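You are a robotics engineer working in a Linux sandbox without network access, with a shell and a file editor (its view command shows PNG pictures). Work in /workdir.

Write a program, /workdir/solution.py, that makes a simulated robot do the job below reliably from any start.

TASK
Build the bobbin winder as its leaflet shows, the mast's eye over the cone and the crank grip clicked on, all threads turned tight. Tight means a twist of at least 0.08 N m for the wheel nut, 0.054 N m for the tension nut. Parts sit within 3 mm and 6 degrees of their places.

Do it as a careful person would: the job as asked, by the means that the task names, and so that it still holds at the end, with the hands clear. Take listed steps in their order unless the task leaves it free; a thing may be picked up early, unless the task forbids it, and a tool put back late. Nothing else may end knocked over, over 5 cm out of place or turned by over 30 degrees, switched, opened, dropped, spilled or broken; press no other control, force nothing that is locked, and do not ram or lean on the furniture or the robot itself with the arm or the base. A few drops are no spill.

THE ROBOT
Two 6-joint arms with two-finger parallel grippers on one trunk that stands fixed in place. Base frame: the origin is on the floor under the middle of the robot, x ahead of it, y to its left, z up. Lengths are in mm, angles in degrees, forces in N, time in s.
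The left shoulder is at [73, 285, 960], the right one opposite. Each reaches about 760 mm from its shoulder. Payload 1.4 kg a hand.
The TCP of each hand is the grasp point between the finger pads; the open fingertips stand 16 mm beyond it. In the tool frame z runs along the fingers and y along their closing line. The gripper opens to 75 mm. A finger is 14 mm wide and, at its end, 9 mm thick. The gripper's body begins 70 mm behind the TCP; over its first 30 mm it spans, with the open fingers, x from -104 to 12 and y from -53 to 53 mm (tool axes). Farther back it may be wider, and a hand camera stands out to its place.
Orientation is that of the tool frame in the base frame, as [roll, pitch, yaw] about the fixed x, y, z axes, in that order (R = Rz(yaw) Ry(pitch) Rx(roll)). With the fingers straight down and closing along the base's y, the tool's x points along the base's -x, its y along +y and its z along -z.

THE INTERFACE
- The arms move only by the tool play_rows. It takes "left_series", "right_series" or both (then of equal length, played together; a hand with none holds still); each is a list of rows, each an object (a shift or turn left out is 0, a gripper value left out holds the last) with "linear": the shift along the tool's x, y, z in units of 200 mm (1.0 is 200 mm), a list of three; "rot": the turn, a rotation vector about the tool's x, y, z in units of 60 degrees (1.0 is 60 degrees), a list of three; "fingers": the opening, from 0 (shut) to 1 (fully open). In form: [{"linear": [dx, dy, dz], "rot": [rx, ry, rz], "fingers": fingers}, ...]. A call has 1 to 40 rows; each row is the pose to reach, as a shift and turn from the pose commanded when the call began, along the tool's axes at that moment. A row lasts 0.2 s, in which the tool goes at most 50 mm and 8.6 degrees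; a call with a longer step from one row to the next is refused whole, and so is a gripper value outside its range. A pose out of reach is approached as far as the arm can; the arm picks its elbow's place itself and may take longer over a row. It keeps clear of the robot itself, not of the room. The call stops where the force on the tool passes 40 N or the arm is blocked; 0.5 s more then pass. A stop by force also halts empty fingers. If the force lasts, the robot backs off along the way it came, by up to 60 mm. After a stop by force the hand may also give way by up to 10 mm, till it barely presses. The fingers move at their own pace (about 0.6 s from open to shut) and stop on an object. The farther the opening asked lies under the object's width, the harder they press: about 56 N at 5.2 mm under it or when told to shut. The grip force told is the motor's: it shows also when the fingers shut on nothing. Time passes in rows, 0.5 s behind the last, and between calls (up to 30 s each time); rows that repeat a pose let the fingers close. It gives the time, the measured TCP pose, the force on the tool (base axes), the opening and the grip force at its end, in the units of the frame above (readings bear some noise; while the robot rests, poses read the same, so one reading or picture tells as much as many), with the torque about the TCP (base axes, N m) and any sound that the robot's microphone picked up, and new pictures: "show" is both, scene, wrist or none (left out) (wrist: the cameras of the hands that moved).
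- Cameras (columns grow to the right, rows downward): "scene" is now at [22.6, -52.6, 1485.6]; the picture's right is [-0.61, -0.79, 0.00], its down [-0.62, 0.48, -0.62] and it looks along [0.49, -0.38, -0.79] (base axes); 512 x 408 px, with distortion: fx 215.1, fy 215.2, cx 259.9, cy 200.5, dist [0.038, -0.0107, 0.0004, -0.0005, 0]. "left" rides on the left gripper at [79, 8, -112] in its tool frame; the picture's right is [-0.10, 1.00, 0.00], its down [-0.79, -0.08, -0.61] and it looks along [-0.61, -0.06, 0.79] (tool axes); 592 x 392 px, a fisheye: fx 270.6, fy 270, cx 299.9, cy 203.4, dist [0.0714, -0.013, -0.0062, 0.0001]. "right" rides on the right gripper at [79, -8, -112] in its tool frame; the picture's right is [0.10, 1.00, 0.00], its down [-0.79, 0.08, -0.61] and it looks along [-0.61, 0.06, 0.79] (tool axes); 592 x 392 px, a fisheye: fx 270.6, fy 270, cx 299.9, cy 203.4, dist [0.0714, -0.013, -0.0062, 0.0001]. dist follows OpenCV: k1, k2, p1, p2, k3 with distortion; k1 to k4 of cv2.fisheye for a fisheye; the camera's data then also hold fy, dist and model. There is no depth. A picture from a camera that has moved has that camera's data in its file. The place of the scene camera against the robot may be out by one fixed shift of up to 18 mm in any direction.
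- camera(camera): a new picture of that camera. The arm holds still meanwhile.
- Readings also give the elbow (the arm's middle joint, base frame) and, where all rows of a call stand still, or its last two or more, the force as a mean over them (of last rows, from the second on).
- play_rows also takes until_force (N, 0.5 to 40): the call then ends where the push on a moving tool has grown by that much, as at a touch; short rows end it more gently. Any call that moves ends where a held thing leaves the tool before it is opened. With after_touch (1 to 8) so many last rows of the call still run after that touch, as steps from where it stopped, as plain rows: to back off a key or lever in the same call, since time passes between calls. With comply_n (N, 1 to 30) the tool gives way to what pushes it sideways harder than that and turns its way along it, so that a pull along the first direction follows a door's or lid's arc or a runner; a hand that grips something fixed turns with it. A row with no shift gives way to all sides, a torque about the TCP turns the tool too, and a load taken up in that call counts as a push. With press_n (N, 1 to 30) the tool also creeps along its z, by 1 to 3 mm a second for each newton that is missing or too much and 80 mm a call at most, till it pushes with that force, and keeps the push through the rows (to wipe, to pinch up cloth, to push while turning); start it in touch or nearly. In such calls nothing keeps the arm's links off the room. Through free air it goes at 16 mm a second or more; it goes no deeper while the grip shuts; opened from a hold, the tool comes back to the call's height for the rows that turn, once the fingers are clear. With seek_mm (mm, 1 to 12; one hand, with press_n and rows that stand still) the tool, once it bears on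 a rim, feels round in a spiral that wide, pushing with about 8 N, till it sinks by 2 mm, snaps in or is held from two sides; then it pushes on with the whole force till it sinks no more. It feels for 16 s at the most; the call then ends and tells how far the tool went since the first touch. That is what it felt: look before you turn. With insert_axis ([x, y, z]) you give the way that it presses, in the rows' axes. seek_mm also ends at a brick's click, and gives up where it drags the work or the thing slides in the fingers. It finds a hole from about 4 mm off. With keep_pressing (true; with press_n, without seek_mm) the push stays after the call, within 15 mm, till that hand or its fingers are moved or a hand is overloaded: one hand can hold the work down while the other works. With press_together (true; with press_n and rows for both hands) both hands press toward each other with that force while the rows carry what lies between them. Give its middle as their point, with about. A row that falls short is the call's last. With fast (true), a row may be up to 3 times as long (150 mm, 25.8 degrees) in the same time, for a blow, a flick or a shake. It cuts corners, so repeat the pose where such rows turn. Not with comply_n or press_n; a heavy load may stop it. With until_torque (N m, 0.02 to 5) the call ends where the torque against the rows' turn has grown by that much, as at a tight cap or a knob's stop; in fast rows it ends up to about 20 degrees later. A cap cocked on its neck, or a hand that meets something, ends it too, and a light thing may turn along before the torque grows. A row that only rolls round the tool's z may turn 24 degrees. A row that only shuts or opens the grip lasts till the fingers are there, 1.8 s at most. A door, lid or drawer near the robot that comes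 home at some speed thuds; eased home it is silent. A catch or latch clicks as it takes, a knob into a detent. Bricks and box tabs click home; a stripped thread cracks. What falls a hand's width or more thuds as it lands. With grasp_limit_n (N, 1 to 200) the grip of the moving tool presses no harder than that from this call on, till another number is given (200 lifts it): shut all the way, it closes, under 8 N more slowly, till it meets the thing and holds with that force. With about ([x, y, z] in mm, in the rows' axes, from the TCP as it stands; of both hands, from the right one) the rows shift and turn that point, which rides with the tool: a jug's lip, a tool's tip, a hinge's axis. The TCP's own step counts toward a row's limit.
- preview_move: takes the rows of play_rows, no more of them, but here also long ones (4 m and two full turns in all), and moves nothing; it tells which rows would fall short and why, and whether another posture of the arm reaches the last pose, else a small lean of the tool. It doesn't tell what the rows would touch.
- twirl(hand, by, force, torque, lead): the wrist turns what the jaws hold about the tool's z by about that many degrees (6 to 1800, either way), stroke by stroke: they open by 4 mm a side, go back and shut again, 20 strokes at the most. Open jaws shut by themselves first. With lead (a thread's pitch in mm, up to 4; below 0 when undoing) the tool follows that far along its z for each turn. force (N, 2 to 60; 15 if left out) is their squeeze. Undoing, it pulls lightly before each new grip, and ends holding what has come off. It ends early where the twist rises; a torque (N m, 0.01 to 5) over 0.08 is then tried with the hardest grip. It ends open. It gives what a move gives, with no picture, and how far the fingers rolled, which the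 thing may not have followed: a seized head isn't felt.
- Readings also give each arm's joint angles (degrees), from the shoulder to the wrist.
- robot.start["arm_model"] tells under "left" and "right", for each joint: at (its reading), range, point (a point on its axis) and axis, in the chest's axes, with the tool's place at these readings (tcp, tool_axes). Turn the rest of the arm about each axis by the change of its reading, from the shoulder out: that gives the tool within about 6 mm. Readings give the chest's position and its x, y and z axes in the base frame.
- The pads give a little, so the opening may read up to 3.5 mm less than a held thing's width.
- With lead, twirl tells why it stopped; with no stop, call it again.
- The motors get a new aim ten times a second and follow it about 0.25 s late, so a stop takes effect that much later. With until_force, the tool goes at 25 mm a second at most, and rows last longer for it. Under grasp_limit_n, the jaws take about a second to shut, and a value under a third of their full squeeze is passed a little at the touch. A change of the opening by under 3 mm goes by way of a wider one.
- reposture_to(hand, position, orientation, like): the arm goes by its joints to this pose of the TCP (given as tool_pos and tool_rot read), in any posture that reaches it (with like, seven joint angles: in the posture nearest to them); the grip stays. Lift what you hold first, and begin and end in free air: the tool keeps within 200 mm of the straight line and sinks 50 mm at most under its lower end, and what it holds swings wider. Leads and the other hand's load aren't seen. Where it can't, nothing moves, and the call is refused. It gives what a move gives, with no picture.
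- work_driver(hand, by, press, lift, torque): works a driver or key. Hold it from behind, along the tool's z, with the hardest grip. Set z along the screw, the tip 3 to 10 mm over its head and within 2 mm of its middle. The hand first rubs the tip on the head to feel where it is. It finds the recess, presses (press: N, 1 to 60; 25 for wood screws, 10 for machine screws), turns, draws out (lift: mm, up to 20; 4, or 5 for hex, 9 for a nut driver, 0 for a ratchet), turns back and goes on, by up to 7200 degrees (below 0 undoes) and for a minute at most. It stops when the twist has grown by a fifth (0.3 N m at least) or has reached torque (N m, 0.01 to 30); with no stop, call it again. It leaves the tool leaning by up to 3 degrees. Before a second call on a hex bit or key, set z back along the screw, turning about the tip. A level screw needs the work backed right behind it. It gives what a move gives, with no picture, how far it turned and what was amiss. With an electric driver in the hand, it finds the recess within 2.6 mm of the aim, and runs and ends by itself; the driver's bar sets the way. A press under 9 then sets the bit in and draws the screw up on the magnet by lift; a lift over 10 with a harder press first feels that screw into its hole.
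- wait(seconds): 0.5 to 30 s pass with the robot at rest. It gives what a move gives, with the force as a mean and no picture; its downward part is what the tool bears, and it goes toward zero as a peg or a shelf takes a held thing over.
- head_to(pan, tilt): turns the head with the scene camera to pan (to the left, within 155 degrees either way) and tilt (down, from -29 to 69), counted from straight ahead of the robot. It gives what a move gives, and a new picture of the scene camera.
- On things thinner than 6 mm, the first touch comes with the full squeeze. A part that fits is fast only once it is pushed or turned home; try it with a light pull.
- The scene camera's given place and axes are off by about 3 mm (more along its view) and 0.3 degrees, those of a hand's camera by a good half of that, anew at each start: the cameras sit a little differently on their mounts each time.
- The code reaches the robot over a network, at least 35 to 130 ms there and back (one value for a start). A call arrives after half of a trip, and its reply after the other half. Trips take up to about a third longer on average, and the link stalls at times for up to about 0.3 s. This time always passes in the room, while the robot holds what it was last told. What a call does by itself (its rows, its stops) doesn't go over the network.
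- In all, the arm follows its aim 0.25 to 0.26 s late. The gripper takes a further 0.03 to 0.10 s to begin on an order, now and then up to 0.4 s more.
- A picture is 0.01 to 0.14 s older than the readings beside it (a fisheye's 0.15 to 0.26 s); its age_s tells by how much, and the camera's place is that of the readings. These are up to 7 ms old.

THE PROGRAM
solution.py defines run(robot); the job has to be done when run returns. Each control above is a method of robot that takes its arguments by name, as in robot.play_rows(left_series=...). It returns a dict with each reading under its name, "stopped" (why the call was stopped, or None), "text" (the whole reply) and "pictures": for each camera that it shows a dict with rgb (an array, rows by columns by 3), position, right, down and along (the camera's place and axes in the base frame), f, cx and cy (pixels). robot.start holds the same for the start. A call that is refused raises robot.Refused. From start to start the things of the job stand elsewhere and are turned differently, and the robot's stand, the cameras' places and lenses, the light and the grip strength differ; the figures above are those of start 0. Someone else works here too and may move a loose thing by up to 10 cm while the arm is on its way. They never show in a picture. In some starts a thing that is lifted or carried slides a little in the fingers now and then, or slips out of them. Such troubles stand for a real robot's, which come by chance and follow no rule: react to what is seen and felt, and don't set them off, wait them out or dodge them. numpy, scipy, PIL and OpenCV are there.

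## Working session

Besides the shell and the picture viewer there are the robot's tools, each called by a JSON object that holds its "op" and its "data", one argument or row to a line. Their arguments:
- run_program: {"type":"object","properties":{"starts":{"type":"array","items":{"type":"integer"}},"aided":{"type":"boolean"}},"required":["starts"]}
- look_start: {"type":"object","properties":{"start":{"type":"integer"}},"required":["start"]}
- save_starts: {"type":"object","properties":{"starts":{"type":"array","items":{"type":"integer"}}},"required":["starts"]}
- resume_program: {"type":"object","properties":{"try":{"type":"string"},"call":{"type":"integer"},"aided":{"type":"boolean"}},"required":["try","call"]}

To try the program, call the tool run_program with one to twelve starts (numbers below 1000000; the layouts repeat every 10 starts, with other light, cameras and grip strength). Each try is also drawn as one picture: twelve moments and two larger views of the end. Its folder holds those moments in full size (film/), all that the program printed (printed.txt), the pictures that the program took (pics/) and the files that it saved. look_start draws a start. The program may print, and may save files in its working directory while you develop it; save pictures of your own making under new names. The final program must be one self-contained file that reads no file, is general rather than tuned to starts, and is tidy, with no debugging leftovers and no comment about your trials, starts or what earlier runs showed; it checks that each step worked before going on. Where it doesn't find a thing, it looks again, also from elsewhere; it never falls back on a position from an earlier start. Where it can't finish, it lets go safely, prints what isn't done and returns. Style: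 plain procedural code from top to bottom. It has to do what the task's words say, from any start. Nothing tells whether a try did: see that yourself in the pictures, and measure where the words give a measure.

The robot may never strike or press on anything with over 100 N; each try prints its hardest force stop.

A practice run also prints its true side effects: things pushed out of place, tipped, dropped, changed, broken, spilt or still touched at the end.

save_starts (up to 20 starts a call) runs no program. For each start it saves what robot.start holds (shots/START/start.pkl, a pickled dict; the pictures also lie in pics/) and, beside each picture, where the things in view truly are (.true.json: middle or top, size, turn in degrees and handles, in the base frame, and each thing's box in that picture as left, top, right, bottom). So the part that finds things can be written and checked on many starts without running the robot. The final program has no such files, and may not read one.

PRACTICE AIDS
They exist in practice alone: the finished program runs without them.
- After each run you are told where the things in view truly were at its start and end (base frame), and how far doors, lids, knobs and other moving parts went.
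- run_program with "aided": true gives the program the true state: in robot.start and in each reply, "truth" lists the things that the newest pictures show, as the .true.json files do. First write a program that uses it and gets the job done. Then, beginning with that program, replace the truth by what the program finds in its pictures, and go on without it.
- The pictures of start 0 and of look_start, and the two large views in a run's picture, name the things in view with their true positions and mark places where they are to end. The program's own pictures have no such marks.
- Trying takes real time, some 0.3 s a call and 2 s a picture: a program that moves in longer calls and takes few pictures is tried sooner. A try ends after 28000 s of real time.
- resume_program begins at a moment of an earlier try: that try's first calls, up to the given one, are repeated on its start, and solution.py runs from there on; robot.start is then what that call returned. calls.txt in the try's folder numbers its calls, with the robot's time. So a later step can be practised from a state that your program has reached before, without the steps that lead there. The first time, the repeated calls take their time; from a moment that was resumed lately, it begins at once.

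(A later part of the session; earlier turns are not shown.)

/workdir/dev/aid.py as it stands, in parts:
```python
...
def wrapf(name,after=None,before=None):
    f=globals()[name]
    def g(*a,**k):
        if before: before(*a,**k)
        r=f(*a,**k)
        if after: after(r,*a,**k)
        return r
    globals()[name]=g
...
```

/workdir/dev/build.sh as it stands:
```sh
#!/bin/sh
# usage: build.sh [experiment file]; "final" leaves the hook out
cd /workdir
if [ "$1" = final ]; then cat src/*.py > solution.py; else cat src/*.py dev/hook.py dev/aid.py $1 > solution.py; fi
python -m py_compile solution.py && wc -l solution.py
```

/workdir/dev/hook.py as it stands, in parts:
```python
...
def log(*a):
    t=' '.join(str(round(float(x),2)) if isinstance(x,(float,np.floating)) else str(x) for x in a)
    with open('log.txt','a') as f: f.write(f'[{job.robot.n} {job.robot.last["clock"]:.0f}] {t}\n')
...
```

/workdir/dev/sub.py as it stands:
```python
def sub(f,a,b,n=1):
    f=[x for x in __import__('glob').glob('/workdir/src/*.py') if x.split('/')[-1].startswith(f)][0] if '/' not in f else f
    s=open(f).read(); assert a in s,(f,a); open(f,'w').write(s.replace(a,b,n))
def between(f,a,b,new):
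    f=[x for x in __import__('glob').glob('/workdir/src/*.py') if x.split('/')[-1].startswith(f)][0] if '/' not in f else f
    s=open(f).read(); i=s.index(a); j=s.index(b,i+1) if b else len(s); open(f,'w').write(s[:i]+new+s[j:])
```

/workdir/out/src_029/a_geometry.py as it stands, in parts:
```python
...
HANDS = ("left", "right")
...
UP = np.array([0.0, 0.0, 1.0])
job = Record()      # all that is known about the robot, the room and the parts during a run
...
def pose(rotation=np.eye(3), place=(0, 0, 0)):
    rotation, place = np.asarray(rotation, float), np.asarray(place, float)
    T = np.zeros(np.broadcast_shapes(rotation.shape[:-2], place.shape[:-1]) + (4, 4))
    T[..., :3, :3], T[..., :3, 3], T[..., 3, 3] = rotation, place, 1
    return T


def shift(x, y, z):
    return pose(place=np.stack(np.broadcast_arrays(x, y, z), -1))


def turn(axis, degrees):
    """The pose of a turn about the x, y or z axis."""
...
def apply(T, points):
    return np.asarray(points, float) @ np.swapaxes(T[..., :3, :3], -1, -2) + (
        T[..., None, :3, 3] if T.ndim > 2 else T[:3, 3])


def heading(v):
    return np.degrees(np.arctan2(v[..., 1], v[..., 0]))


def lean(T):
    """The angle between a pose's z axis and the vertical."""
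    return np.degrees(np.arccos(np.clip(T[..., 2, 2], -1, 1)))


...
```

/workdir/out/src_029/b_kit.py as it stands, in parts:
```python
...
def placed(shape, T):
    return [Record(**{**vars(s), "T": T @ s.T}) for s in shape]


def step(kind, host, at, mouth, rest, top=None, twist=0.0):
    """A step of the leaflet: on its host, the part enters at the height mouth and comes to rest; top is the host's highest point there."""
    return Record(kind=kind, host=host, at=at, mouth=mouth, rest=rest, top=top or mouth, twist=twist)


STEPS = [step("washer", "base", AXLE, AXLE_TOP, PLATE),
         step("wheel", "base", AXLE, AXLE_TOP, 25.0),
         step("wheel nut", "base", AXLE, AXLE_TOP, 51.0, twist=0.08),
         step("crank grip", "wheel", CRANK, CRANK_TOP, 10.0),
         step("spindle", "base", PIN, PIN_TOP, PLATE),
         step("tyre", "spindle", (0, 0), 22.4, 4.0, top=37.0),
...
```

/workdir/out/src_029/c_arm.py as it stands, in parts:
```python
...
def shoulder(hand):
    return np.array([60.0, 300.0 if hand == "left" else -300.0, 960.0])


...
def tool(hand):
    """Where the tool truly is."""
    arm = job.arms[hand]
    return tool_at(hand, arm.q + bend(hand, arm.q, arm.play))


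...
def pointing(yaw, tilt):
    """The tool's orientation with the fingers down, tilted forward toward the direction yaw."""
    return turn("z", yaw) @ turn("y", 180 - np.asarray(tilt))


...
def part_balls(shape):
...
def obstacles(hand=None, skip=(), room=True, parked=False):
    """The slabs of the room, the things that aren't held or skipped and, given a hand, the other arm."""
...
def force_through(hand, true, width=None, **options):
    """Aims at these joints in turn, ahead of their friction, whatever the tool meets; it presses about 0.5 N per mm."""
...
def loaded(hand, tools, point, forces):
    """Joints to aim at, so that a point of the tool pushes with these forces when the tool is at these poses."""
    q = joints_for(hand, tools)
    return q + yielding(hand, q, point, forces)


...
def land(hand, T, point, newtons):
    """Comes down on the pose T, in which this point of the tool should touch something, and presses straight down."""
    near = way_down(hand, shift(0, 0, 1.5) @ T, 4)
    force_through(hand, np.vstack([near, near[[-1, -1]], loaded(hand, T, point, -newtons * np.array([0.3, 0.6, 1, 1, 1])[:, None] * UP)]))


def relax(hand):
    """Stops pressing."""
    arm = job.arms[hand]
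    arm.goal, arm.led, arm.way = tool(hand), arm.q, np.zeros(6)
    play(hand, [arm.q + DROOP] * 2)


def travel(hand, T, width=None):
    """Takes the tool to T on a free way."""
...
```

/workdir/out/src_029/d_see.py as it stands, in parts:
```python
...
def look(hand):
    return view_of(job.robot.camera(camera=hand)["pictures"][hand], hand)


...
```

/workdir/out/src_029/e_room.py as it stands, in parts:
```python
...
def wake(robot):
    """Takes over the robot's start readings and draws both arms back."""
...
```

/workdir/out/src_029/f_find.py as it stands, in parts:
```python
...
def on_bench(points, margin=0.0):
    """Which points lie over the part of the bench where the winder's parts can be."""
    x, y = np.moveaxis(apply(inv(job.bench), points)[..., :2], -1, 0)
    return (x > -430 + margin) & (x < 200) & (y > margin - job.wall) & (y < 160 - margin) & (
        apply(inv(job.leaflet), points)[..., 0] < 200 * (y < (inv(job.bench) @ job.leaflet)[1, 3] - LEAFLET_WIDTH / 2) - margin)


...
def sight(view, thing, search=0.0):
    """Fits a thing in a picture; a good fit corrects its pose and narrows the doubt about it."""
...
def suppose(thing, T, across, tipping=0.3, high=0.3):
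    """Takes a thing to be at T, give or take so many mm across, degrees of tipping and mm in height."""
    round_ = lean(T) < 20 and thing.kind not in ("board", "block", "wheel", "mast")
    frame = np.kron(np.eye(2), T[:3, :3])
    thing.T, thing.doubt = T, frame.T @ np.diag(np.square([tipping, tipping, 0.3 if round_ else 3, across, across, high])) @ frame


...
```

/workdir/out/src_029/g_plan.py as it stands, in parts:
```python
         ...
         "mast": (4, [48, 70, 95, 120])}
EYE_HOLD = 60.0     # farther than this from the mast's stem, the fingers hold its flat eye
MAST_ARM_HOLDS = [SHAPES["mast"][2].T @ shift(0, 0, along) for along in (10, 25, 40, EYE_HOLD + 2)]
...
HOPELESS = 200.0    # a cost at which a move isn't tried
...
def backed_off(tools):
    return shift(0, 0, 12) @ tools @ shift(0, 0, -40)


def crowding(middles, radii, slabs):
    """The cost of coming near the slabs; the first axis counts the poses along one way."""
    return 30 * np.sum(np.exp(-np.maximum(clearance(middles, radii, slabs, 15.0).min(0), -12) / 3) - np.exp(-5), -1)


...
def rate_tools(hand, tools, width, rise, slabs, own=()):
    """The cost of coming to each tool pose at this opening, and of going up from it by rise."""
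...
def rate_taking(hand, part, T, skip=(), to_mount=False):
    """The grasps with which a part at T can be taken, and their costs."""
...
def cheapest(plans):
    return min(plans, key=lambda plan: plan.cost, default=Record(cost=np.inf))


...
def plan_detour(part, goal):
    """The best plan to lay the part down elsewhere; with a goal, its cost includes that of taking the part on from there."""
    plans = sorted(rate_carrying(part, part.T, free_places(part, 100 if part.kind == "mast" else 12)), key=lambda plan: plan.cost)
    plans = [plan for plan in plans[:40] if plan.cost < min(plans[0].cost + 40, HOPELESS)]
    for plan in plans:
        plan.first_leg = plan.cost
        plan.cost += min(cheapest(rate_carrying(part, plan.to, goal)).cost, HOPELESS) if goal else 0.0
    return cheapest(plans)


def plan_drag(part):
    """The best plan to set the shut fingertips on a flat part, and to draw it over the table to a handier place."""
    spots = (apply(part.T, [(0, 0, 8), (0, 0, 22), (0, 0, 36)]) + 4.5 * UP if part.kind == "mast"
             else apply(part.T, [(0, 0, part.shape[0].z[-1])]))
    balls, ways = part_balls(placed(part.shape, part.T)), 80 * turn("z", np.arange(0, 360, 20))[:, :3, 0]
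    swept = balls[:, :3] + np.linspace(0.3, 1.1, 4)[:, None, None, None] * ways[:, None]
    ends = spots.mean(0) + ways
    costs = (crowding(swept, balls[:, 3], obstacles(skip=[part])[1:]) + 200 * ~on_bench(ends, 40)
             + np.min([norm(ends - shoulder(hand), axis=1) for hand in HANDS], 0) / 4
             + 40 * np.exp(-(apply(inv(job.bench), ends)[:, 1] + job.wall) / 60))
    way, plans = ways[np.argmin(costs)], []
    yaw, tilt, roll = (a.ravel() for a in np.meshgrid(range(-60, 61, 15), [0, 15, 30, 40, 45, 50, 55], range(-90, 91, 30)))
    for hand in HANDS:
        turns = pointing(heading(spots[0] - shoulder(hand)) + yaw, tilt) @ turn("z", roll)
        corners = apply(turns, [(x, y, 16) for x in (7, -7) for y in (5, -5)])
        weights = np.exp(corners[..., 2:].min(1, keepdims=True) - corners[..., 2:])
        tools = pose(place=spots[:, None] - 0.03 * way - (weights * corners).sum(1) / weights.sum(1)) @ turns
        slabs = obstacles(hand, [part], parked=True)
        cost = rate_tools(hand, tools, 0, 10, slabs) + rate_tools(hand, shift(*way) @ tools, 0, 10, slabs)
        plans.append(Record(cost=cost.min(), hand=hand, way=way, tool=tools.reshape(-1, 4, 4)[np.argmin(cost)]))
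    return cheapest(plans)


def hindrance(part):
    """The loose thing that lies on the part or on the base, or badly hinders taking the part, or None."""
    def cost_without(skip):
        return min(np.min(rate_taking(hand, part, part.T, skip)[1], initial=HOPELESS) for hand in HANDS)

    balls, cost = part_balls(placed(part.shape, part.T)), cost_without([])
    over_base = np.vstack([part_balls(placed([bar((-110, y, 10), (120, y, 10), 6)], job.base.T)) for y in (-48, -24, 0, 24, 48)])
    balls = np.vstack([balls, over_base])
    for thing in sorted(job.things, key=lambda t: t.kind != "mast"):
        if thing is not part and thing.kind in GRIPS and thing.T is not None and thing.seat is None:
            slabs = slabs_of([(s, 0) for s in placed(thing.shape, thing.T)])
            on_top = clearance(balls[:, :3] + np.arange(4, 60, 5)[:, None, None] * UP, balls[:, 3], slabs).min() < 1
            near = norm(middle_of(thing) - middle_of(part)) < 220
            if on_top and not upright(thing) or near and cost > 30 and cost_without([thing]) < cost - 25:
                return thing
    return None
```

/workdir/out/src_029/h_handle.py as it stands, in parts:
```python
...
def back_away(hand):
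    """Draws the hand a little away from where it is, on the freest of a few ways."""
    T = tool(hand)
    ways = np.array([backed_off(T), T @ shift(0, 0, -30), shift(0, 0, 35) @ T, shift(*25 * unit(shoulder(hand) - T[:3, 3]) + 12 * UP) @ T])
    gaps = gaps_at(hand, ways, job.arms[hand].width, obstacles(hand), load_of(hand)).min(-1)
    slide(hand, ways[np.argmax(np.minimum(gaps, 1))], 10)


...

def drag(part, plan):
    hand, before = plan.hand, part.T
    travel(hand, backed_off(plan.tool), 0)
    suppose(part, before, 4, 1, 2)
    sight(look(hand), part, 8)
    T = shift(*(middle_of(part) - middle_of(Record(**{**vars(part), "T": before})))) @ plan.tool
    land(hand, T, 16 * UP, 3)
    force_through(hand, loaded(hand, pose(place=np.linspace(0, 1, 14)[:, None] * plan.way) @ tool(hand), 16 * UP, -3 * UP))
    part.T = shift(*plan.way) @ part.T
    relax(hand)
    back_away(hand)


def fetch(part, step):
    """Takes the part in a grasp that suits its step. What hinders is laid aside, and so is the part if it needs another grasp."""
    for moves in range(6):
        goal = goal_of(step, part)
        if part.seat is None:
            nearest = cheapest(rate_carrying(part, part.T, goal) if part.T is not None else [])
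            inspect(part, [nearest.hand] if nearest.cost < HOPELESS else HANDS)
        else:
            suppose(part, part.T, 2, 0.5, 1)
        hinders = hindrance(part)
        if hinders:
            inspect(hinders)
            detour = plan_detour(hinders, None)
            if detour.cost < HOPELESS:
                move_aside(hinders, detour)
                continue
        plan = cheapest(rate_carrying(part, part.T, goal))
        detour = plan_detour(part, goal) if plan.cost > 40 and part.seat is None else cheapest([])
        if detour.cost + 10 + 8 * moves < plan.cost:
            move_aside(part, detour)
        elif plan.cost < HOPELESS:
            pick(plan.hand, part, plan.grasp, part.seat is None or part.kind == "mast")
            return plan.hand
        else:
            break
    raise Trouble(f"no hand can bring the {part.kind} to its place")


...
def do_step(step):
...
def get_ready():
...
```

```bash
cd /workdir; cat > /tmp/e.py <<'EOF'
exec(open('dev/sub.py').read())
between('g','def plan_drag(part):','def hindrance(part):','''def taking_cost(part, T, skip=()):
    return min(np.min(rate_taking(hand, part, T, skip)[1], initial=HOPELESS) for hand in HANDS)


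def plan_drag(part):
    """The best plan to set the shut fingertips on a flat part, and to draw it over the table to a handier place."""
    spots = (apply(part.T, [(0, 0, 8), (0, 0, 22), (0, 0, 36)]) + 4.5 * UP if part.kind == "mast"
             else apply(part.T, [(0, 0, part.shape[0].z[-1])]))
    balls, ways = part_balls(placed(part.shape, part.T)), 80 * turn("z", np.arange(0, 360, 20))[:, :3, 0]
    swept = balls[:, :3] + np.linspace(0.3, 1.1, 4)[:, None, None, None] * ways[:, None]
    ends = spots.mean(0) + ways
    costs = (crowding(swept, balls[:, 3], obstacles(skip=[part])[1:]) + 200 * ~on_bench(ends, 40)
             + np.min([norm(ends - shoulder(hand), axis=1) for hand in HANDS], 0) / 4
             + 40 * np.exp(-(apply(inv(job.bench), ends)[:, 1] + job.wall) / 60))
    way, plans = ways[np.argmin(costs)], []
    yaw, tilt, roll = (a.ravel() for a in np.meshgrid(range(-60, 61, 15), [0, 15, 30, 40, 45, 50, 55], range(-90, 91, 30)))
    for hand in HANDS:
        turns = pointing(heading(spots[0] - shoulder(hand)) + yaw, tilt) @ turn("z", roll)
        corners = apply(turns, [(x, y, 16) for x in (7, -7) for y in (5, -5)])
        weights = np.exp(corners[..., 2:].min(1, keepdims=True) - corners[..., 2:])
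        tools = pose(place=spots[:, None] - 0.03 * way - (weights * corners).sum(1) / weights.sum(1)) @ turns
        slabs = obstacles(hand, [part], parked=True)
        cost = rate_tools(hand, tools, 0, 10, slabs) + rate_tools(hand, shift(*way) @ tools, 0, 10, slabs)
        plans.append(Record(cost=cost.min(), hand=hand, way=way, tool=tools.reshape(-1, 4, 4)[np.argmin(cost)],
                            spot=spots[np.argmin(cost.min(1))]))
    return cheapest(plans)


''')
sub('g','''    def cost_without(skip):
        return min(np.min(rate_taking(hand, part, part.T, skip)[1], initial=HOPELESS) for hand in HANDS)

    balls, cost = part_balls(placed(part.shape, part.T)), cost_without([])
''','''    balls, cost = part_balls(placed(part.shape, part.T)), taking_cost(part, part.T)
''')
sub('g','cost_without([thing]) < cost - 25','taking_cost(part, part.T, [thing]) < cost - 25')
sub('g','''        plan.first_leg = plan.cost
''','')
sub('g','''EYE_HOLD = 60.0''','''FLAT = ("tyre", "wheel nut", "tension nut", "bobbin", "mast")       # these can be dragged
EYE_HOLD = 60.0''')
between('h','def drag(part, plan):','def fetch(part, step):','''def drag(part, plan):
    """Sets the shut fingertips on a part and draws it over the table."""
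    hand, spot = plan.hand, apply(inv(part.T), plan.spot)
    travel(hand, backed_off(plan.tool), 0)
    suppose(part, part.T, 4, 1, 2)
    sight(look(hand), part, 8)
    land(hand, shift(*apply(part.T, spot) - plan.spot) @ plan.tool, 16 * UP, 3)
    force_through(hand, loaded(hand, pose(place=np.linspace(0, 1, 14)[:, None] * plan.way) @ tool(hand), 16 * UP, -3 * UP))
    part.T = shift(*0.85 * plan.way) @ part.T
    relax(hand)
    back_away(hand)


''')
sub('h','''        detour = plan_detour(part, goal) if plan.cost > 40 and part.seat is None else cheapest([])
        if detour.cost''','''        awkward = plan.cost > 40 and part.seat is None
        if awkward and part.kind in FLAT:
            pull = plan_drag(part)
            if pull.cost + taking_cost(part, shift(*pull.way) @ part.T) + 15 + 15 * moves < taking_cost(part, part.T):
                drag(part, pull)
                continue
        detour = plan_detour(part, goal) if awkward else cheapest([])
        if detour.cost''')
sub('h','"""Takes the part in a grasp that suits its step. What hinders is laid aside, and so is the part if it needs another grasp."""','"""Takes the part in a grasp that suits its step. What hinders is laid aside; the part itself is dragged or laid elsewhere if need be."""')
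EOF
python /tmp/e.py; cat >> dev/aid.py <<'EOF'
wrapf('drag',None,lambda part,p:log(' DRAG',part.kind,p.hand,round(p.cost),p.way.round(0),'lean',round(180-lean(p.tool)),'from',part.T[:3,3].round(0)))
wrapf('plan_detour',lambda p,part,goal:log(' detour',part.kind,round(min(p.cost,999))))
wrapf('rate_turning',lambda c,*a:log(' turning',c.round(0)))
EOF
cat > dev/x_mast.py <<'EOF'
def main(robot):
    wake(robot); get_ready()
    for st in STEPS[11:]: do_step(st)
EOF
cat dev/hook.py | head -70; dev/build.sh dev/x_mast.py
```

```text
# ---- dev only
import pickle as _pk, time as _time, sys as _sys, traceback as _tb, os as _os
np.set_printoptions(precision=2,suppress=True,linewidth=200)
class _Proxy:
    def __init__(s,robot): s.r=robot; s.start=robot.start; s.Refused=robot.Refused; s.n=0; s.f=open('calls.pkl','wb'); s.truth={}; s.note('start',{},robot.start); s.last=robot.start
    def note(s,name,k,r):
        if r.get('truth'): s.newest=r['truth']
        for t in r.get('truth',[]):
            key=t['name']
            if key=='tension disc':
                ds=[k_ for k_ in s.truth if k_.startswith(key)]; near=[k_ for k_ in ds if norm(np.subtract(s.truth[k_]['centre'],t['centre']))<5]
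                key=near[0] if near else key+str(len(ds))
            s.truth[key]=t
        rr=dict(r); rr['pictures']={c:{a:b for a,b in p.items() if a!='rgb'} for c,p in r.get('pictures',{}).items()}
        _pk.dump(('call',s.n,name,k,rr),s.f); s.f.flush(); s.last=r if 'clock' in r else s.last
    def __getattr__(s,name):
        def f(**k):
            s.n+=1; r=getattr(s.r,name)(**k); s.note(name,k,r); return r
        return f
def log(*a):
    t=' '.join(str(round(float(x),2)) if isinstance(x,(float,np.floating)) else str(x) for x in a)
    with open('log.txt','a') as f: f.write(f'[{job.robot.n} {job.robot.last["clock"]:.0f}] {t}\n')
def save(*a): _pk.dump(a,job.robot.f); job.robot.f.flush()
_view_of=view_of
def view_of(picture,hand=None):
    v=_view_of(picture,hand); v.n=job.robot.n; save('view',v.n,{k:x for k,x in vars(v).items() if k not in('rgb','open','slopes','maps','tints')},{h:(a.fault,a.mount) for h,a in job.arms.items()}); return v
_fit=fit
def fit(view,shape,T,spread,search=0.,cover=(),guesses=(np.eye(4),)):
    f=_fit(view,shape,T,spread,search,cover,guesses); name=[k for k,x in SHAPES.items() if x is shape]; f.name=name
    if _sys._getframe(1).f_code.co_name not in _QUIET: save('fit',view.n,name[0] if name else shape,T,f.T,f.score,f.count,view.T,list(cover))
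    return f
_QUIET=set()
def checkpoint(tag):
    log('CHECKPOINT',tag); st={k:v for k,v in vars(job).items() if k not in('robot',)}
    _pk.dump((st,job.robot.truth),open(f'ckpt_{job.robot.n}.pkl','wb'))
def restore(robot,path):
    st,truth=_pk.load(open(path,'rb')); vars(job).clear(); vars(job).update(st); job.robot=robot; robot.truth=truth; robot.n=int(path.split('_')[-1][:-4]); robot.newest=[]
    for t in job.things:
        if t.kind in SHAPES and not getattr(t,'own_shape',False): t.shape=SHAPES[t.kind]
_run=globals().get('run')
def run(robot):
    p=_Proxy(robot); job.robot=p; t0=_time.process_time()
    try: (globals().get('main') or _run)(p)
    except Exception: log(_tb.format_exc()); print(_tb.format_exc()[-400:])
    log('END cpu',_time.process_time()-t0)
def sounds(): return [l for l in job.robot.last['text'].split(chr(10)) if not l.startswith(('left','right','chest','head','clock'))]
def resume(robot,run,n):
    restore(robot,_glob.glob(f'/workdir/runs/{run}_*/ckpt_{n}.pkl')[0]); r=robot.wait(seconds=0.5); was={h:a.q for h,a in job.arms.items()}; note_readings(r)
    for h in HANDS:
        if abs(was[h]-job.arms[h].q).max()>0.3: log('resume differs',h,job.arms[h].q-was[h]); take_over(h)
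import glob as _glob
2589 solution.py
```

{"op": "run_program", "data": {
  "starts": [116,112,117,119],
  "aided": true
}}

```text
start 116: the program ran to its end; ended at 1359 s after 552 calls; force stops 0; side effects: none; picture: runs/030_start116/film.png
truly, at the start (base frame, mm): winder base middle [432.0, 217.0, 772.0], turned -50.0 degrees; thrust washer middle [252.0, 123.0, 755.0], turned -81.0 degrees; drive wheel middle [531.0, -44.0, 753.0], turned 117.0 degrees; winder spindle middle [371.0, -124.0, 758.0], turned -7.0 degrees; rubber tyre middle [249.0, 266.0, 744.0], turned -25.0 degrees; plastic bobbin middle [344.0, -71.0, 746.0], turned 146.0 degrees; tension disc middle [262.0, 64.0, 755.0], turned -81.0 degrees; tension disc middle [271.0, 5.0, 755.0], turned -81.0 degrees; tension spring middle [433.0, -165.0, 748.0], turned 29.0 degrees; cone rod middle [584.0, 90.0, 788.0], turned -46.0 degrees; cone seat middle [701.0, -28.0, 754.0], turned -160.0 degrees; winding cone middle [534.0, -212.0, 788.0], turned 8.0 degrees; thread mast middle [680.0, -105.0, 750.0], turned -49.0 degrees; wheel nut middle [438.0, 75.0, 745.0], turned -21.0 degrees; crank grip middle [366.0, 145.0, 757.0], turned 0.0 degrees; tension nut middle [411.0, -38.0, 745.0], turned -139.0 degrees
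truly, at the end (base frame, mm): winder base middle [432.0, 217.0, 772.0], turned -50.0 degrees; thrust washer middle [252.0, 123.0, 755.0], turned -81.0 degrees; drive wheel middle [534.0, -45.0, 753.0], turned 117.0 degrees; winder spindle middle [371.0, -124.0, 758.0], turned -7.0 degrees; rubber tyre middle [249.0, 266.0, 744.0], turned -25.0 degrees; plastic bobbin middle [344.0, -71.0, 746.0], turned 146.0 degrees; tension disc middle [262.0, 64.0, 755.0], turned -81.0 degrees; tension disc middle [271.0, 5.0, 755.0], turned -81.0 degrees; tension spring middle [433.0, -165.0, 748.0], turned 29.0 degrees; cone seat middle [366.0, 286.0, 774.0], turned -131.0 degrees; winding cone middle [367.0, 286.0, 812.0], turned 74.0 degrees; thread mast middle [395.0, 278.0, 824.0], turned -50.0 degrees; wheel nut middle [438.0, 75.0, 745.0], turned -21.0 degrees; crank grip middle [366.0, 145.0, 757.0], turned 0.0 degrees; tension nut middle [408.0, -37.0, 745.0], turned -137.0 degrees; leather washer middle [237.0, 371.0, 755.0], turned -45.0 degrees
Trying the seat again: the seat didn't go on
Trying the mast again: the mast isn't where it was

start 112: the program ran to its end; ended at 654 s after 291 calls; force stops 0; side effects: none; picture: runs/030_start112/film.png
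truly, at the start (base frame, mm): winder base middle [544.0, 168.0, 772.0], turned 141.0 degrees; thrust washer middle [368.0, 122.0, 755.0], turned -43.0 degrees; drive wheel middle [632.0, -73.0, 753.0], turned -133.0 degrees; winder spindle middle [456.0, -102.0, 758.0], turned -34.0 degrees; rubber tyre middle [388.0, -8.0, 744.0], turned -118.0 degrees; plastic bobbin middle [293.0, 42.0, 746.0], turned 127.0 degrees; tension disc middle [411.0, 81.0, 755.0], turned -43.0 degrees; tension disc middle [455.0, 39.0, 755.0], turned -43.0 degrees; tension spring middle [475.0, 104.0, 748.0], turned 170.0 degrees; cone rod middle [690.0, 64.0, 788.0], turned -41.0 degrees; cone seat middle [540.0, -34.0, 754.0], turned 119.0 degrees; winding cone middle [526.0, -196.0, 788.0], turned 33.0 degrees; thread mast middle [692.0, -200.0, 748.0], turned 101.0 degrees; wheel nut middle [445.0, -36.0, 745.0], turned -64.0 degrees; crank grip middle [335.0, 221.0, 757.0], turned 14.0 degrees; tension nut middle [658.0, -183.0, 745.0], turned -73.0 degrees
truly, at the end (base frame, mm): winder base middle [544.0, 168.0, 772.0], turned 141.0 degrees; thrust washer middle [368.0, 122.0, 755.0], turned -43.0 degrees; drive wheel middle [632.0, -73.0, 753.0], turned -133.0 degrees; winder spindle middle [456.0, -102.0, 758.0], turned -34.0 degrees; rubber tyre middle [388.0, -8.0, 744.0], turned -118.0 degrees; plastic bobbin middle [293.0, 42.0, 746.0], turned 127.0 degrees; tension disc middle [411.0, 81.0, 755.0], turned -43.0 degrees; tension disc middle [455.0, 39.0, 755.0], turned -43.0 degrees; tension spring middle [475.0, 104.0, 748.0], turned 170.0 degrees; cone seat middle [622.0, 113.0, 774.0], turned 135.0 degrees; winding cone middle [622.0, 113.0, 812.0], turned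 58.0 degrees; thread mast middle [592.0, 115.0, 824.0], turned 141.0 degrees; wheel nut middle [445.0, -36.0, 745.0], turned -64.0 degrees; crank grip middle [335.0, 221.0, 757.0], turned 14.0 degrees; tension nut middle [659.0, -186.0, 745.0], turned -71.0 degrees; disc board middle [411.0, 81.0, 746.0], turned -43.0 degrees

start 117: the program ran to its end; ended at 614 s after 270 calls; force stops 0; side effects: none; picture: runs/030_start117/film.png
truly, at the start (base frame, mm): winder base middle [522.0, -210.0, 772.0], turned 72.0 degrees; thrust washer middle [390.0, -170.0, 755.0], turned -90.0 degrees; drive wheel middle [421.0, -620.0, 753.0], turned -175.0 degrees; winder spindle middle [270.0, -196.0, 758.0], turned 98.0 degrees; rubber tyre middle [356.0, -527.0, 744.0], turned -84.0 degrees; plastic bobbin middle [364.0, -92.0, 746.0], turned 90.0 degrees; tension disc middle [390.0, -230.0, 755.0], turned -90.0 degrees; tension disc middle [390.0, -290.0, 755.0], turned -90.0 degrees; tension spring middle [507.0, -611.0, 748.0], turned 75.0 degrees; cone rod middle [577.0, -500.0, 788.0], turned -94.0 degrees; cone seat middle [365.0, -367.0, 754.0], turned -65.0 degrees; winding cone middle [504.0, -404.0, 788.0], turned -48.0 degrees; thread mast middle [366.0, -508.0, 748.0], turned -156.0 degrees; wheel nut middle [318.0, -102.0, 745.0], turned -124.0 degrees; crank grip middle [329.0, -197.0, 757.0], turned 177.0 degrees; tension nut middle [440.0, -412.0, 745.0], turned 163.0 degrees
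truly, at the end (base frame, mm): winder base middle [522.0, -210.0, 772.0], turned 72.0 degrees; thrust washer middle [390.0, -170.0, 755.0], turned -90.0 degrees; drive wheel middle [421.0, -620.0, 753.0], turned -175.0 degrees; winder spindle middle [270.0, -196.0, 758.0], turned 98.0 degrees; rubber tyre middle [356.0, -527.0, 744.0], turned -84.0 degrees; plastic bobbin middle [364.0, -92.0, 746.0], turned 90.0 degrees; tension disc middle [390.0, -230.0, 755.0], turned -90.0 degrees; tension disc middle [390.0, -290.0, 755.0], turned -90.0 degrees; tension spring middle [507.0, -611.0, 748.0], turned 75.0 degrees; cone rod middle [497.0, -301.0, 788.0], turned -63.0 degrees; cone seat middle [497.0, -301.0, 774.0], turned -63.0 degrees; winding cone middle [496.0, -301.0, 812.0], turned -25.0 degrees; thread mast middle [489.0, -273.0, 824.0], turned 72.0 degrees; wheel nut middle [318.0, -102.0, 745.0], turned -124.0 degrees; crank grip middle [329.0, -197.0, 757.0], turned 177.0 degrees; tension nut middle [440.0, -412.0, 745.0], turned 163.0 degrees

start 119: the program ran to its end; ended at 1115 s after 481 calls; force stops 0; side effects: none; picture: runs/030_start119/film.png
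truly, at the start (base frame, mm): winder base middle [563.0, 168.0, 772.0], turned 135.0 degrees; thrust washer middle [337.0, 119.0, 755.0], turned -36.0 degrees; drive wheel middle [642.0, -180.0, 753.0], turned -144.0 degrees; winder spindle middle [519.0, 50.0, 758.0], turned -122.0 degrees; rubber tyre middle [389.0, 216.0, 744.0], turned -160.0 degrees; plastic bobbin middle [544.0, -93.0, 746.0], turned -173.0 degrees; tension disc middle [385.0, 83.0, 755.0], turned -36.0 degrees; tension disc middle [434.0, 48.0, 755.0], turned -36.0 degrees; tension spring middle [612.0, -29.0, 748.0], turned -113.0 degrees; cone rod middle [663.0, 25.0, 789.0], turned -50.0 degrees; cone seat middle [487.0, -10.0, 754.0], turned 117.0 degrees; winding cone middle [489.0, -120.0, 788.0], turned 81.0 degrees; thread mast middle [734.0, -23.0, 765.0], turned 39.0 degrees; wheel nut middle [424.0, 150.0, 745.0], turned -14.0 degrees; crank grip middle [274.0, 219.0, 757.0], turned -55.0 degrees; tension nut middle [325.0, 12.0, 745.0], turned -144.0 degrees
truly, at the end (base frame, mm): winder base middle [563.0, 168.0, 772.0], turned 135.0 degrees; thrust washer middle [337.0, 119.0, 755.0], turned -36.0 degrees; drive wheel middle [642.0, -180.0, 753.0], turned -144.0 degrees; winder spindle middle [519.0, 50.0, 758.0], turned -122.0 degrees; rubber tyre middle [389.0, 216.0, 744.0], turned -160.0 degrees; plastic bobbin middle [544.0, -93.0, 746.0], turned -173.0 degrees; tension disc middle [385.0, 83.0, 755.0], turned -36.0 degrees; tension disc middle [434.0, 48.0, 755.0], turned -36.0 degrees; tension spring middle [612.0, -29.0, 748.0], turned -113.0 degrees; cone seat middle [634.0, 104.0, 774.0], turned 140.0 degrees; winding cone middle [635.0, 105.0, 812.0],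 turned 101.0 degrees; thread mast middle [604.0, 110.0, 825.0], turned 135.0 degrees; wheel nut middle [487.0, 114.0, 745.0], turned -4.0 degrees; crank grip middle [274.0, 219.0, 757.0], turned -55.0 degrees; tension nut middle [325.0, 12.0, 745.0], turned -144.0 degrees; leaflet middle [710.0, 257.0, 873.0], turned -45.0 degrees
Trying the rod again: the rod was not found
Trying the rod again: the rod was not found
Trying the rod again: the fingers missed the mast
```

```bash
cd /workdir; for s in 116 119; do echo == $s; grep -E "STEP|PRINT|END|DRAG|detour|turning| pick |picked|laid|inspect mast|FIND|find |seated|RESULT|work yaw|TEXT" runs/030_start$s/log.txt | tail -n +18 | cut -c1-170; done
```

```text
== 116
[75 184] STEP rod 0
[80 199]  pick rod left tilt 26 at [ 4.  1. 52.]
[83 202]   see rod pick 0.67 0.61 [0.2 0.1 0. ]
[87 211]   see rod pick 0.27 0.48 [-0.5  0.1 -0.5]
[91 217]  picked w 4.5 sc 0.75 slip [-0.   0.4  0.  -1.  -0.3  0.8] err [-1.1 -0.5 -1.2  0. ]
[91 217]  work yaw -150.0 stroke 0.0 tilt 24
[112 260]  seated True 2 seen [-0.  -0.  -0.4] true [-0.3 -1.2 -0.5  0. ]
[112 260] RESULT rod True cpu 97
[112 260] STEP seat 0
[124 277]  inspect mast True [-0.8  1.2  1.2 92. ]
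[124 277]  detour mast 999
[124 277]  detour seat 188
[124 277]  pick seat right tilt 55 at [-7.  1. 25.]
[127 294]   see seat pick 0.74 0.59 [0.2 1.7 0.4]
[131 303]   see seat pick 0.6 0.15 [-2.5 -2.1  0.8]
[137 313]  picked w 19.3 sc 0.58 slip [ 0.  -0.7 -0.   0.5  0.2  0. ] err [ 2.6 -0.  -1.4  0. ]
[137 313]  work yaw 130.0 stroke 0.0 tilt 55
[227 550] PRINT Trying the seat again: the seat didn't go on
[232 562] STEP seat 1
[232 562]  work yaw 130.0 stroke 0.0 tilt 55
[328 809]  seated True 1 seen [-0.8  0.1  0.1] true [-0.3 -1.2  0.   0. ]
[328 809] RESULT seat True cpu 142
[328 809] STEP cone 0
[331 820]  pick cone right tilt 55 at [-6.  4. 77.]
[334 825]   see cone pick 0.78 0.78 [-0.6  2.7  4.4]
[336 829]   see cone pick 0.63 0.81 [-0.5 -1.4  1.4]
[339 832]  picked w 29.0 sc 0.78 slip [-0.  -0.  -0.  -1.4  1.1  0.5] err [ 2.2  3.  -3.3  0. ]
[339 832]  work yaw 160.0 stroke 0.0 tilt 55
[364 865]  seated True 1 seen [-0.1  1.3  0.3] true [ 0.4 -0.4  0.5  0. ]
[364 865] RESULT cone True cpu 156
[364 865] STEP mast 0
[364 865]  turning [ 0. 32. 39. 32.]
[373 887]  inspect mast True [ 2.2  2.5  0.2 92. ]
[373 887]  DRAG mast right 7 [-75.  27.   0.] lean 55 from [ 639. -186.  745.]
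[389 924]  inspect mast False [53.8 32.3 -1.5 92. ]
[389 924]  FIND AGAIN mast
[400 947]  find mast True 3 [-29.4 114.5 -15.5  92. ]
[400 947]  detour mast 108
[400 947]  pick mast right tilt -52 at [-46. -33. 155.]
[405 977]   see mast pick 0.37 0.94 [-1.   2.4 -0.7]
[405 977] PRINT Trying the mast again: the mast isn't where it was
[413 991] STEP mast 1
[424 1009]  inspect mast True [-0.4  3.9  0.8 92. ]
[424 1009]  DRAG mast right 136 [-75.  27.   0.] lean 55 from [ 646. -194.  746.]
[440 1045]  inspect mast True [-0.   3.3  0.4 92. ]
[440 1045]  detour mast 55
[440 1045]  pick mast right tilt 39 at [ 3. -6. 74.]
[443 1064]   see mast pick 0.66 0.9 [-1.4  0.9  5.2]
[445 1067]   see mast pick 0.62 0.88 [0.  0.1 0.2]
[450 1075]  picked w 2.2 sc 0.67 slip [-0.8  0.   0.1  0.6 -1.5  0.5] err [ 1.3  3.1 -2.8 92. ]
[458 1092]  laid mast [ 388. -171.  746.] err [ 3.6  6.3  0.9 92. ]
[469 1115]  inspect mast True [ 3.7  2.2 -1.1 92. ]
[469 1115]  pick mast left tilt -34 at [ 4. -6. 85.]
[472 1124]   see mast pick 0.54 0.91 [ 2.9 -2.8 -0.1]
[476 1132]   see mast pick 0.6 0.9 [ 1.4  0.3 -0.9]
[481 1140]  picked w 2.0 sc 0.72 slip [-0.8  0.6 -1.1 -0.4 -1.  -0. ] err [-0.8  1.7 -0.2 92. ]
[481 1140]  work yaw -0.0 stroke 0.0 tilt 55
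[552 1359]  seated True 2 seen [0.  0.2 0.3] true [-0.1 -0.3 -0.1  2. ]
[552 1359] RESULT mast True cpu 273
[552 1359] END cpu 272.34
== 119
[97 253] STEP rod 0
[97 253]  FIND AGAIN rod
[139 372]  find block False 12 
[139 372]  find rod False 12 
[139 372] PRINT Trying the rod again: the rod was not found
[145 381] STEP rod 1
[145 381]  FIND AGAIN rod
[185 480]  find block False 12 
[185 480]  find rod False 12 
[185 480] PRINT Trying the rod again: the rod was not found
[191 489] STEP rod 2
[191 489]  FIND AGAIN rod
[211 524]  find block True 6 [-54.8 -16.3 -54.1  90. ]
[211 524]  find rod True 6 [5.  0.6 0.5 8. ]
[220 539]  inspect mast True [ 0.6  1.2 -0.6 90. ]
[220 539]  detour mast 155
[220 539]  pick mast left tilt -39 at [-43. -35. 161.]
[225 560]   see mast pick 0.8 0.89 [-0.1 -0.9 -1.4]
[228 566]   see mast pick 0.38 0.86 [ 0.6  0.3 -0.9]
[231 572] PRINT Trying the rod again: the fingers missed the mast
[237 582] STEP rod 3
[243 592]  FIND AGAIN rod
[249 600]  find rod True 2 [-0.5  6.2 -0.5  9. ]
[258 611]  inspect mast True [-0.1 -0.9 -3.1 92. ]
[258 611]  detour mast 999
[258 611]  pick rod left tilt 52 at [ 7.  2. 81.]
[261 621]   see rod pick 0.72 0.69 [ 0.4  0.7 -0.5]
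[263 625]   see rod pick 0.69 0.75 [ 0.1 -0.1  0.3]
[266 629]  picked w 4.6 sc 0.78 slip [-0.3 -0.1 -0.  -0.2 -0.5  0.6] err [ 0.3  7.1 -1.2  9. ]
[266 629]  work yaw 30.0 stroke 0.0 tilt 50
[282 654]  seated True 2 seen [ 0.1  0.1 -0.1] true [ 0.2  0.8 -0.5  0. ]
[282 654] RESULT rod True cpu 232
[282 654] STEP seat 0
[285 659]  pick seat left tilt 40 at [-1.  6. 27.]
[288 663]   see seat pick 0.81 0.57 [ 0.3 -1.1  1.5]
[292 672]   see seat pick 0.63 0.36 [1.2 0.3 0.3]
[297 681]  picked w 19.7 sc 0.71 slip [ 0.7  0.3  0.  -0.   0.4 -0.3] err [ 1.  -0.6 -0.7  0. ]
[297 681]  work yaw -70.0 stroke 0.0 tilt 41
[328 745]  seated True 1 seen [ 0.1 -0.1  0.1] true [-0.5  0.1  0.   0. ]
[328 745] RESULT seat True cpu 241
[328 745] STEP cone 0
[331 754]  pick cone left tilt 45 at [-0.  6. 78.]
[334 758]   see cone pick 0.78 0.71 [0.8 0.1 1.3]
[336 762]   see cone pick 0.73 0.74 [-0.1  0.5  0.8]
[339 766]  picked w 29.8 sc 0.7 slip [-0.1 -0.1 -0.   0.2  0.6  0.1] err [ 0.7 -0.7 -1.2  0. ]
[339 766]  work yaw -70.0 stroke 0.0 tilt 45
[356 788]  seated True 1 seen [-0.3 -0.7  0.6] true [-0.5 -1.4  0.5  0. ]
[356 788] RESULT cone True cpu 250
[356 788] STEP mast 0
[356 788]  turning [ 0. 31. 75. 30.]
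[365 803]  inspect mast True [ 1.9 -1.6 -0.8 92. ]
[365 803]  detour mast 155
[365 803]  pick mast right tilt 54 at [-64. -45. 156.]
[370 831]   see mast pick 0.56 0.78 [-1.1  1.   0.3]
[373 838]   see mast pick 0.67 0.63 [1.1 0.5 0. ]
[376 841]  picked w 2.2 sc 0.73 slip [-0.1 -0.1  0.9  5.2  3.4 -0.1] err [ 1.1  2.4 -0.7 99. ]
[384 858]  laid mast [ 552. -176.  746.] err [  2.2   8.3 -14.3  92. ]
[393 874]  inspect mast True [-0.7 -1.3  1.7 92. ]
[393 874]  detour mast 67
[393 874]  pick mast right tilt 12 at [ 5. -8. 80.]
[396 906]   see mast pick 0.59 0.94 [ 3.1 -3.4 -0.5]
[400 915]   see mast pick 0.46 0.94 [ 0.6  1.  -0.6]
[405 923]  picked w 2.0 sc 0.5 slip [-0.8 -0.1 -0.5  0.5 -0.6  1. ] err [ 4.1 -1.8  1.6 92. ]
[413 942]  laid mast [553.  20. 746.] err [-0.1  2.5  0.9 92. ]
[424 966]  inspect mast True [ 0.7 -0.3 -0.6 92. ]
[424 966]  detour mast 64
[424 966]  pick mast left tilt -33 at [ 4. -7. 62.]
[427 999]   see mast pick 0.69 0.94 [-1.3 -0.6  0.6]
[430 1006]   see mast pick 0.76 0.91 [ 0.3 -0.   1.1]
[435 1014]  picked w 2.1 sc 0.84 slip [-0.3  0.1  0.1 -0.  -0.3 -1.9] err [-0.8 -1.5 -1.5 93. ]
[435 1014]  work yaw 90.0 stroke 0.0 tilt 60
[452 1053]  seated True 2 seen [-0.4  0.4  0.1] true [-1.1  0.6  0.3  2. ]
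[452 1053] RESULT mast False cpu 347
[455 1059] STEP mast 1
[455 1059]  pick mast left tilt 53 at [ 7.  1. 85.]
[458 1070]   see mast pick 0.7 0.72 [ 0.3  0.7 -0.1]
[460 1074]   see mast pick 0.68 0.66 [-0.5 -0.4  1.1]
[463 1077]  picked w 1.9 sc 0.7 slip [-0.5  0.   0.1  0.1 -0.5  0.5] err [-0.3  1.3 -0.7  2. ]
[463 1077]  work yaw -0.0 stroke 0.0 tilt 55
[481 1114]  seated True 2 seen [ 0.  -0.1 -0.3] true [-0.4 -0.9  0.1  1. ]
[481 1114] RESULT mast True cpu 364
[481 1114] END cpu 363.85
```

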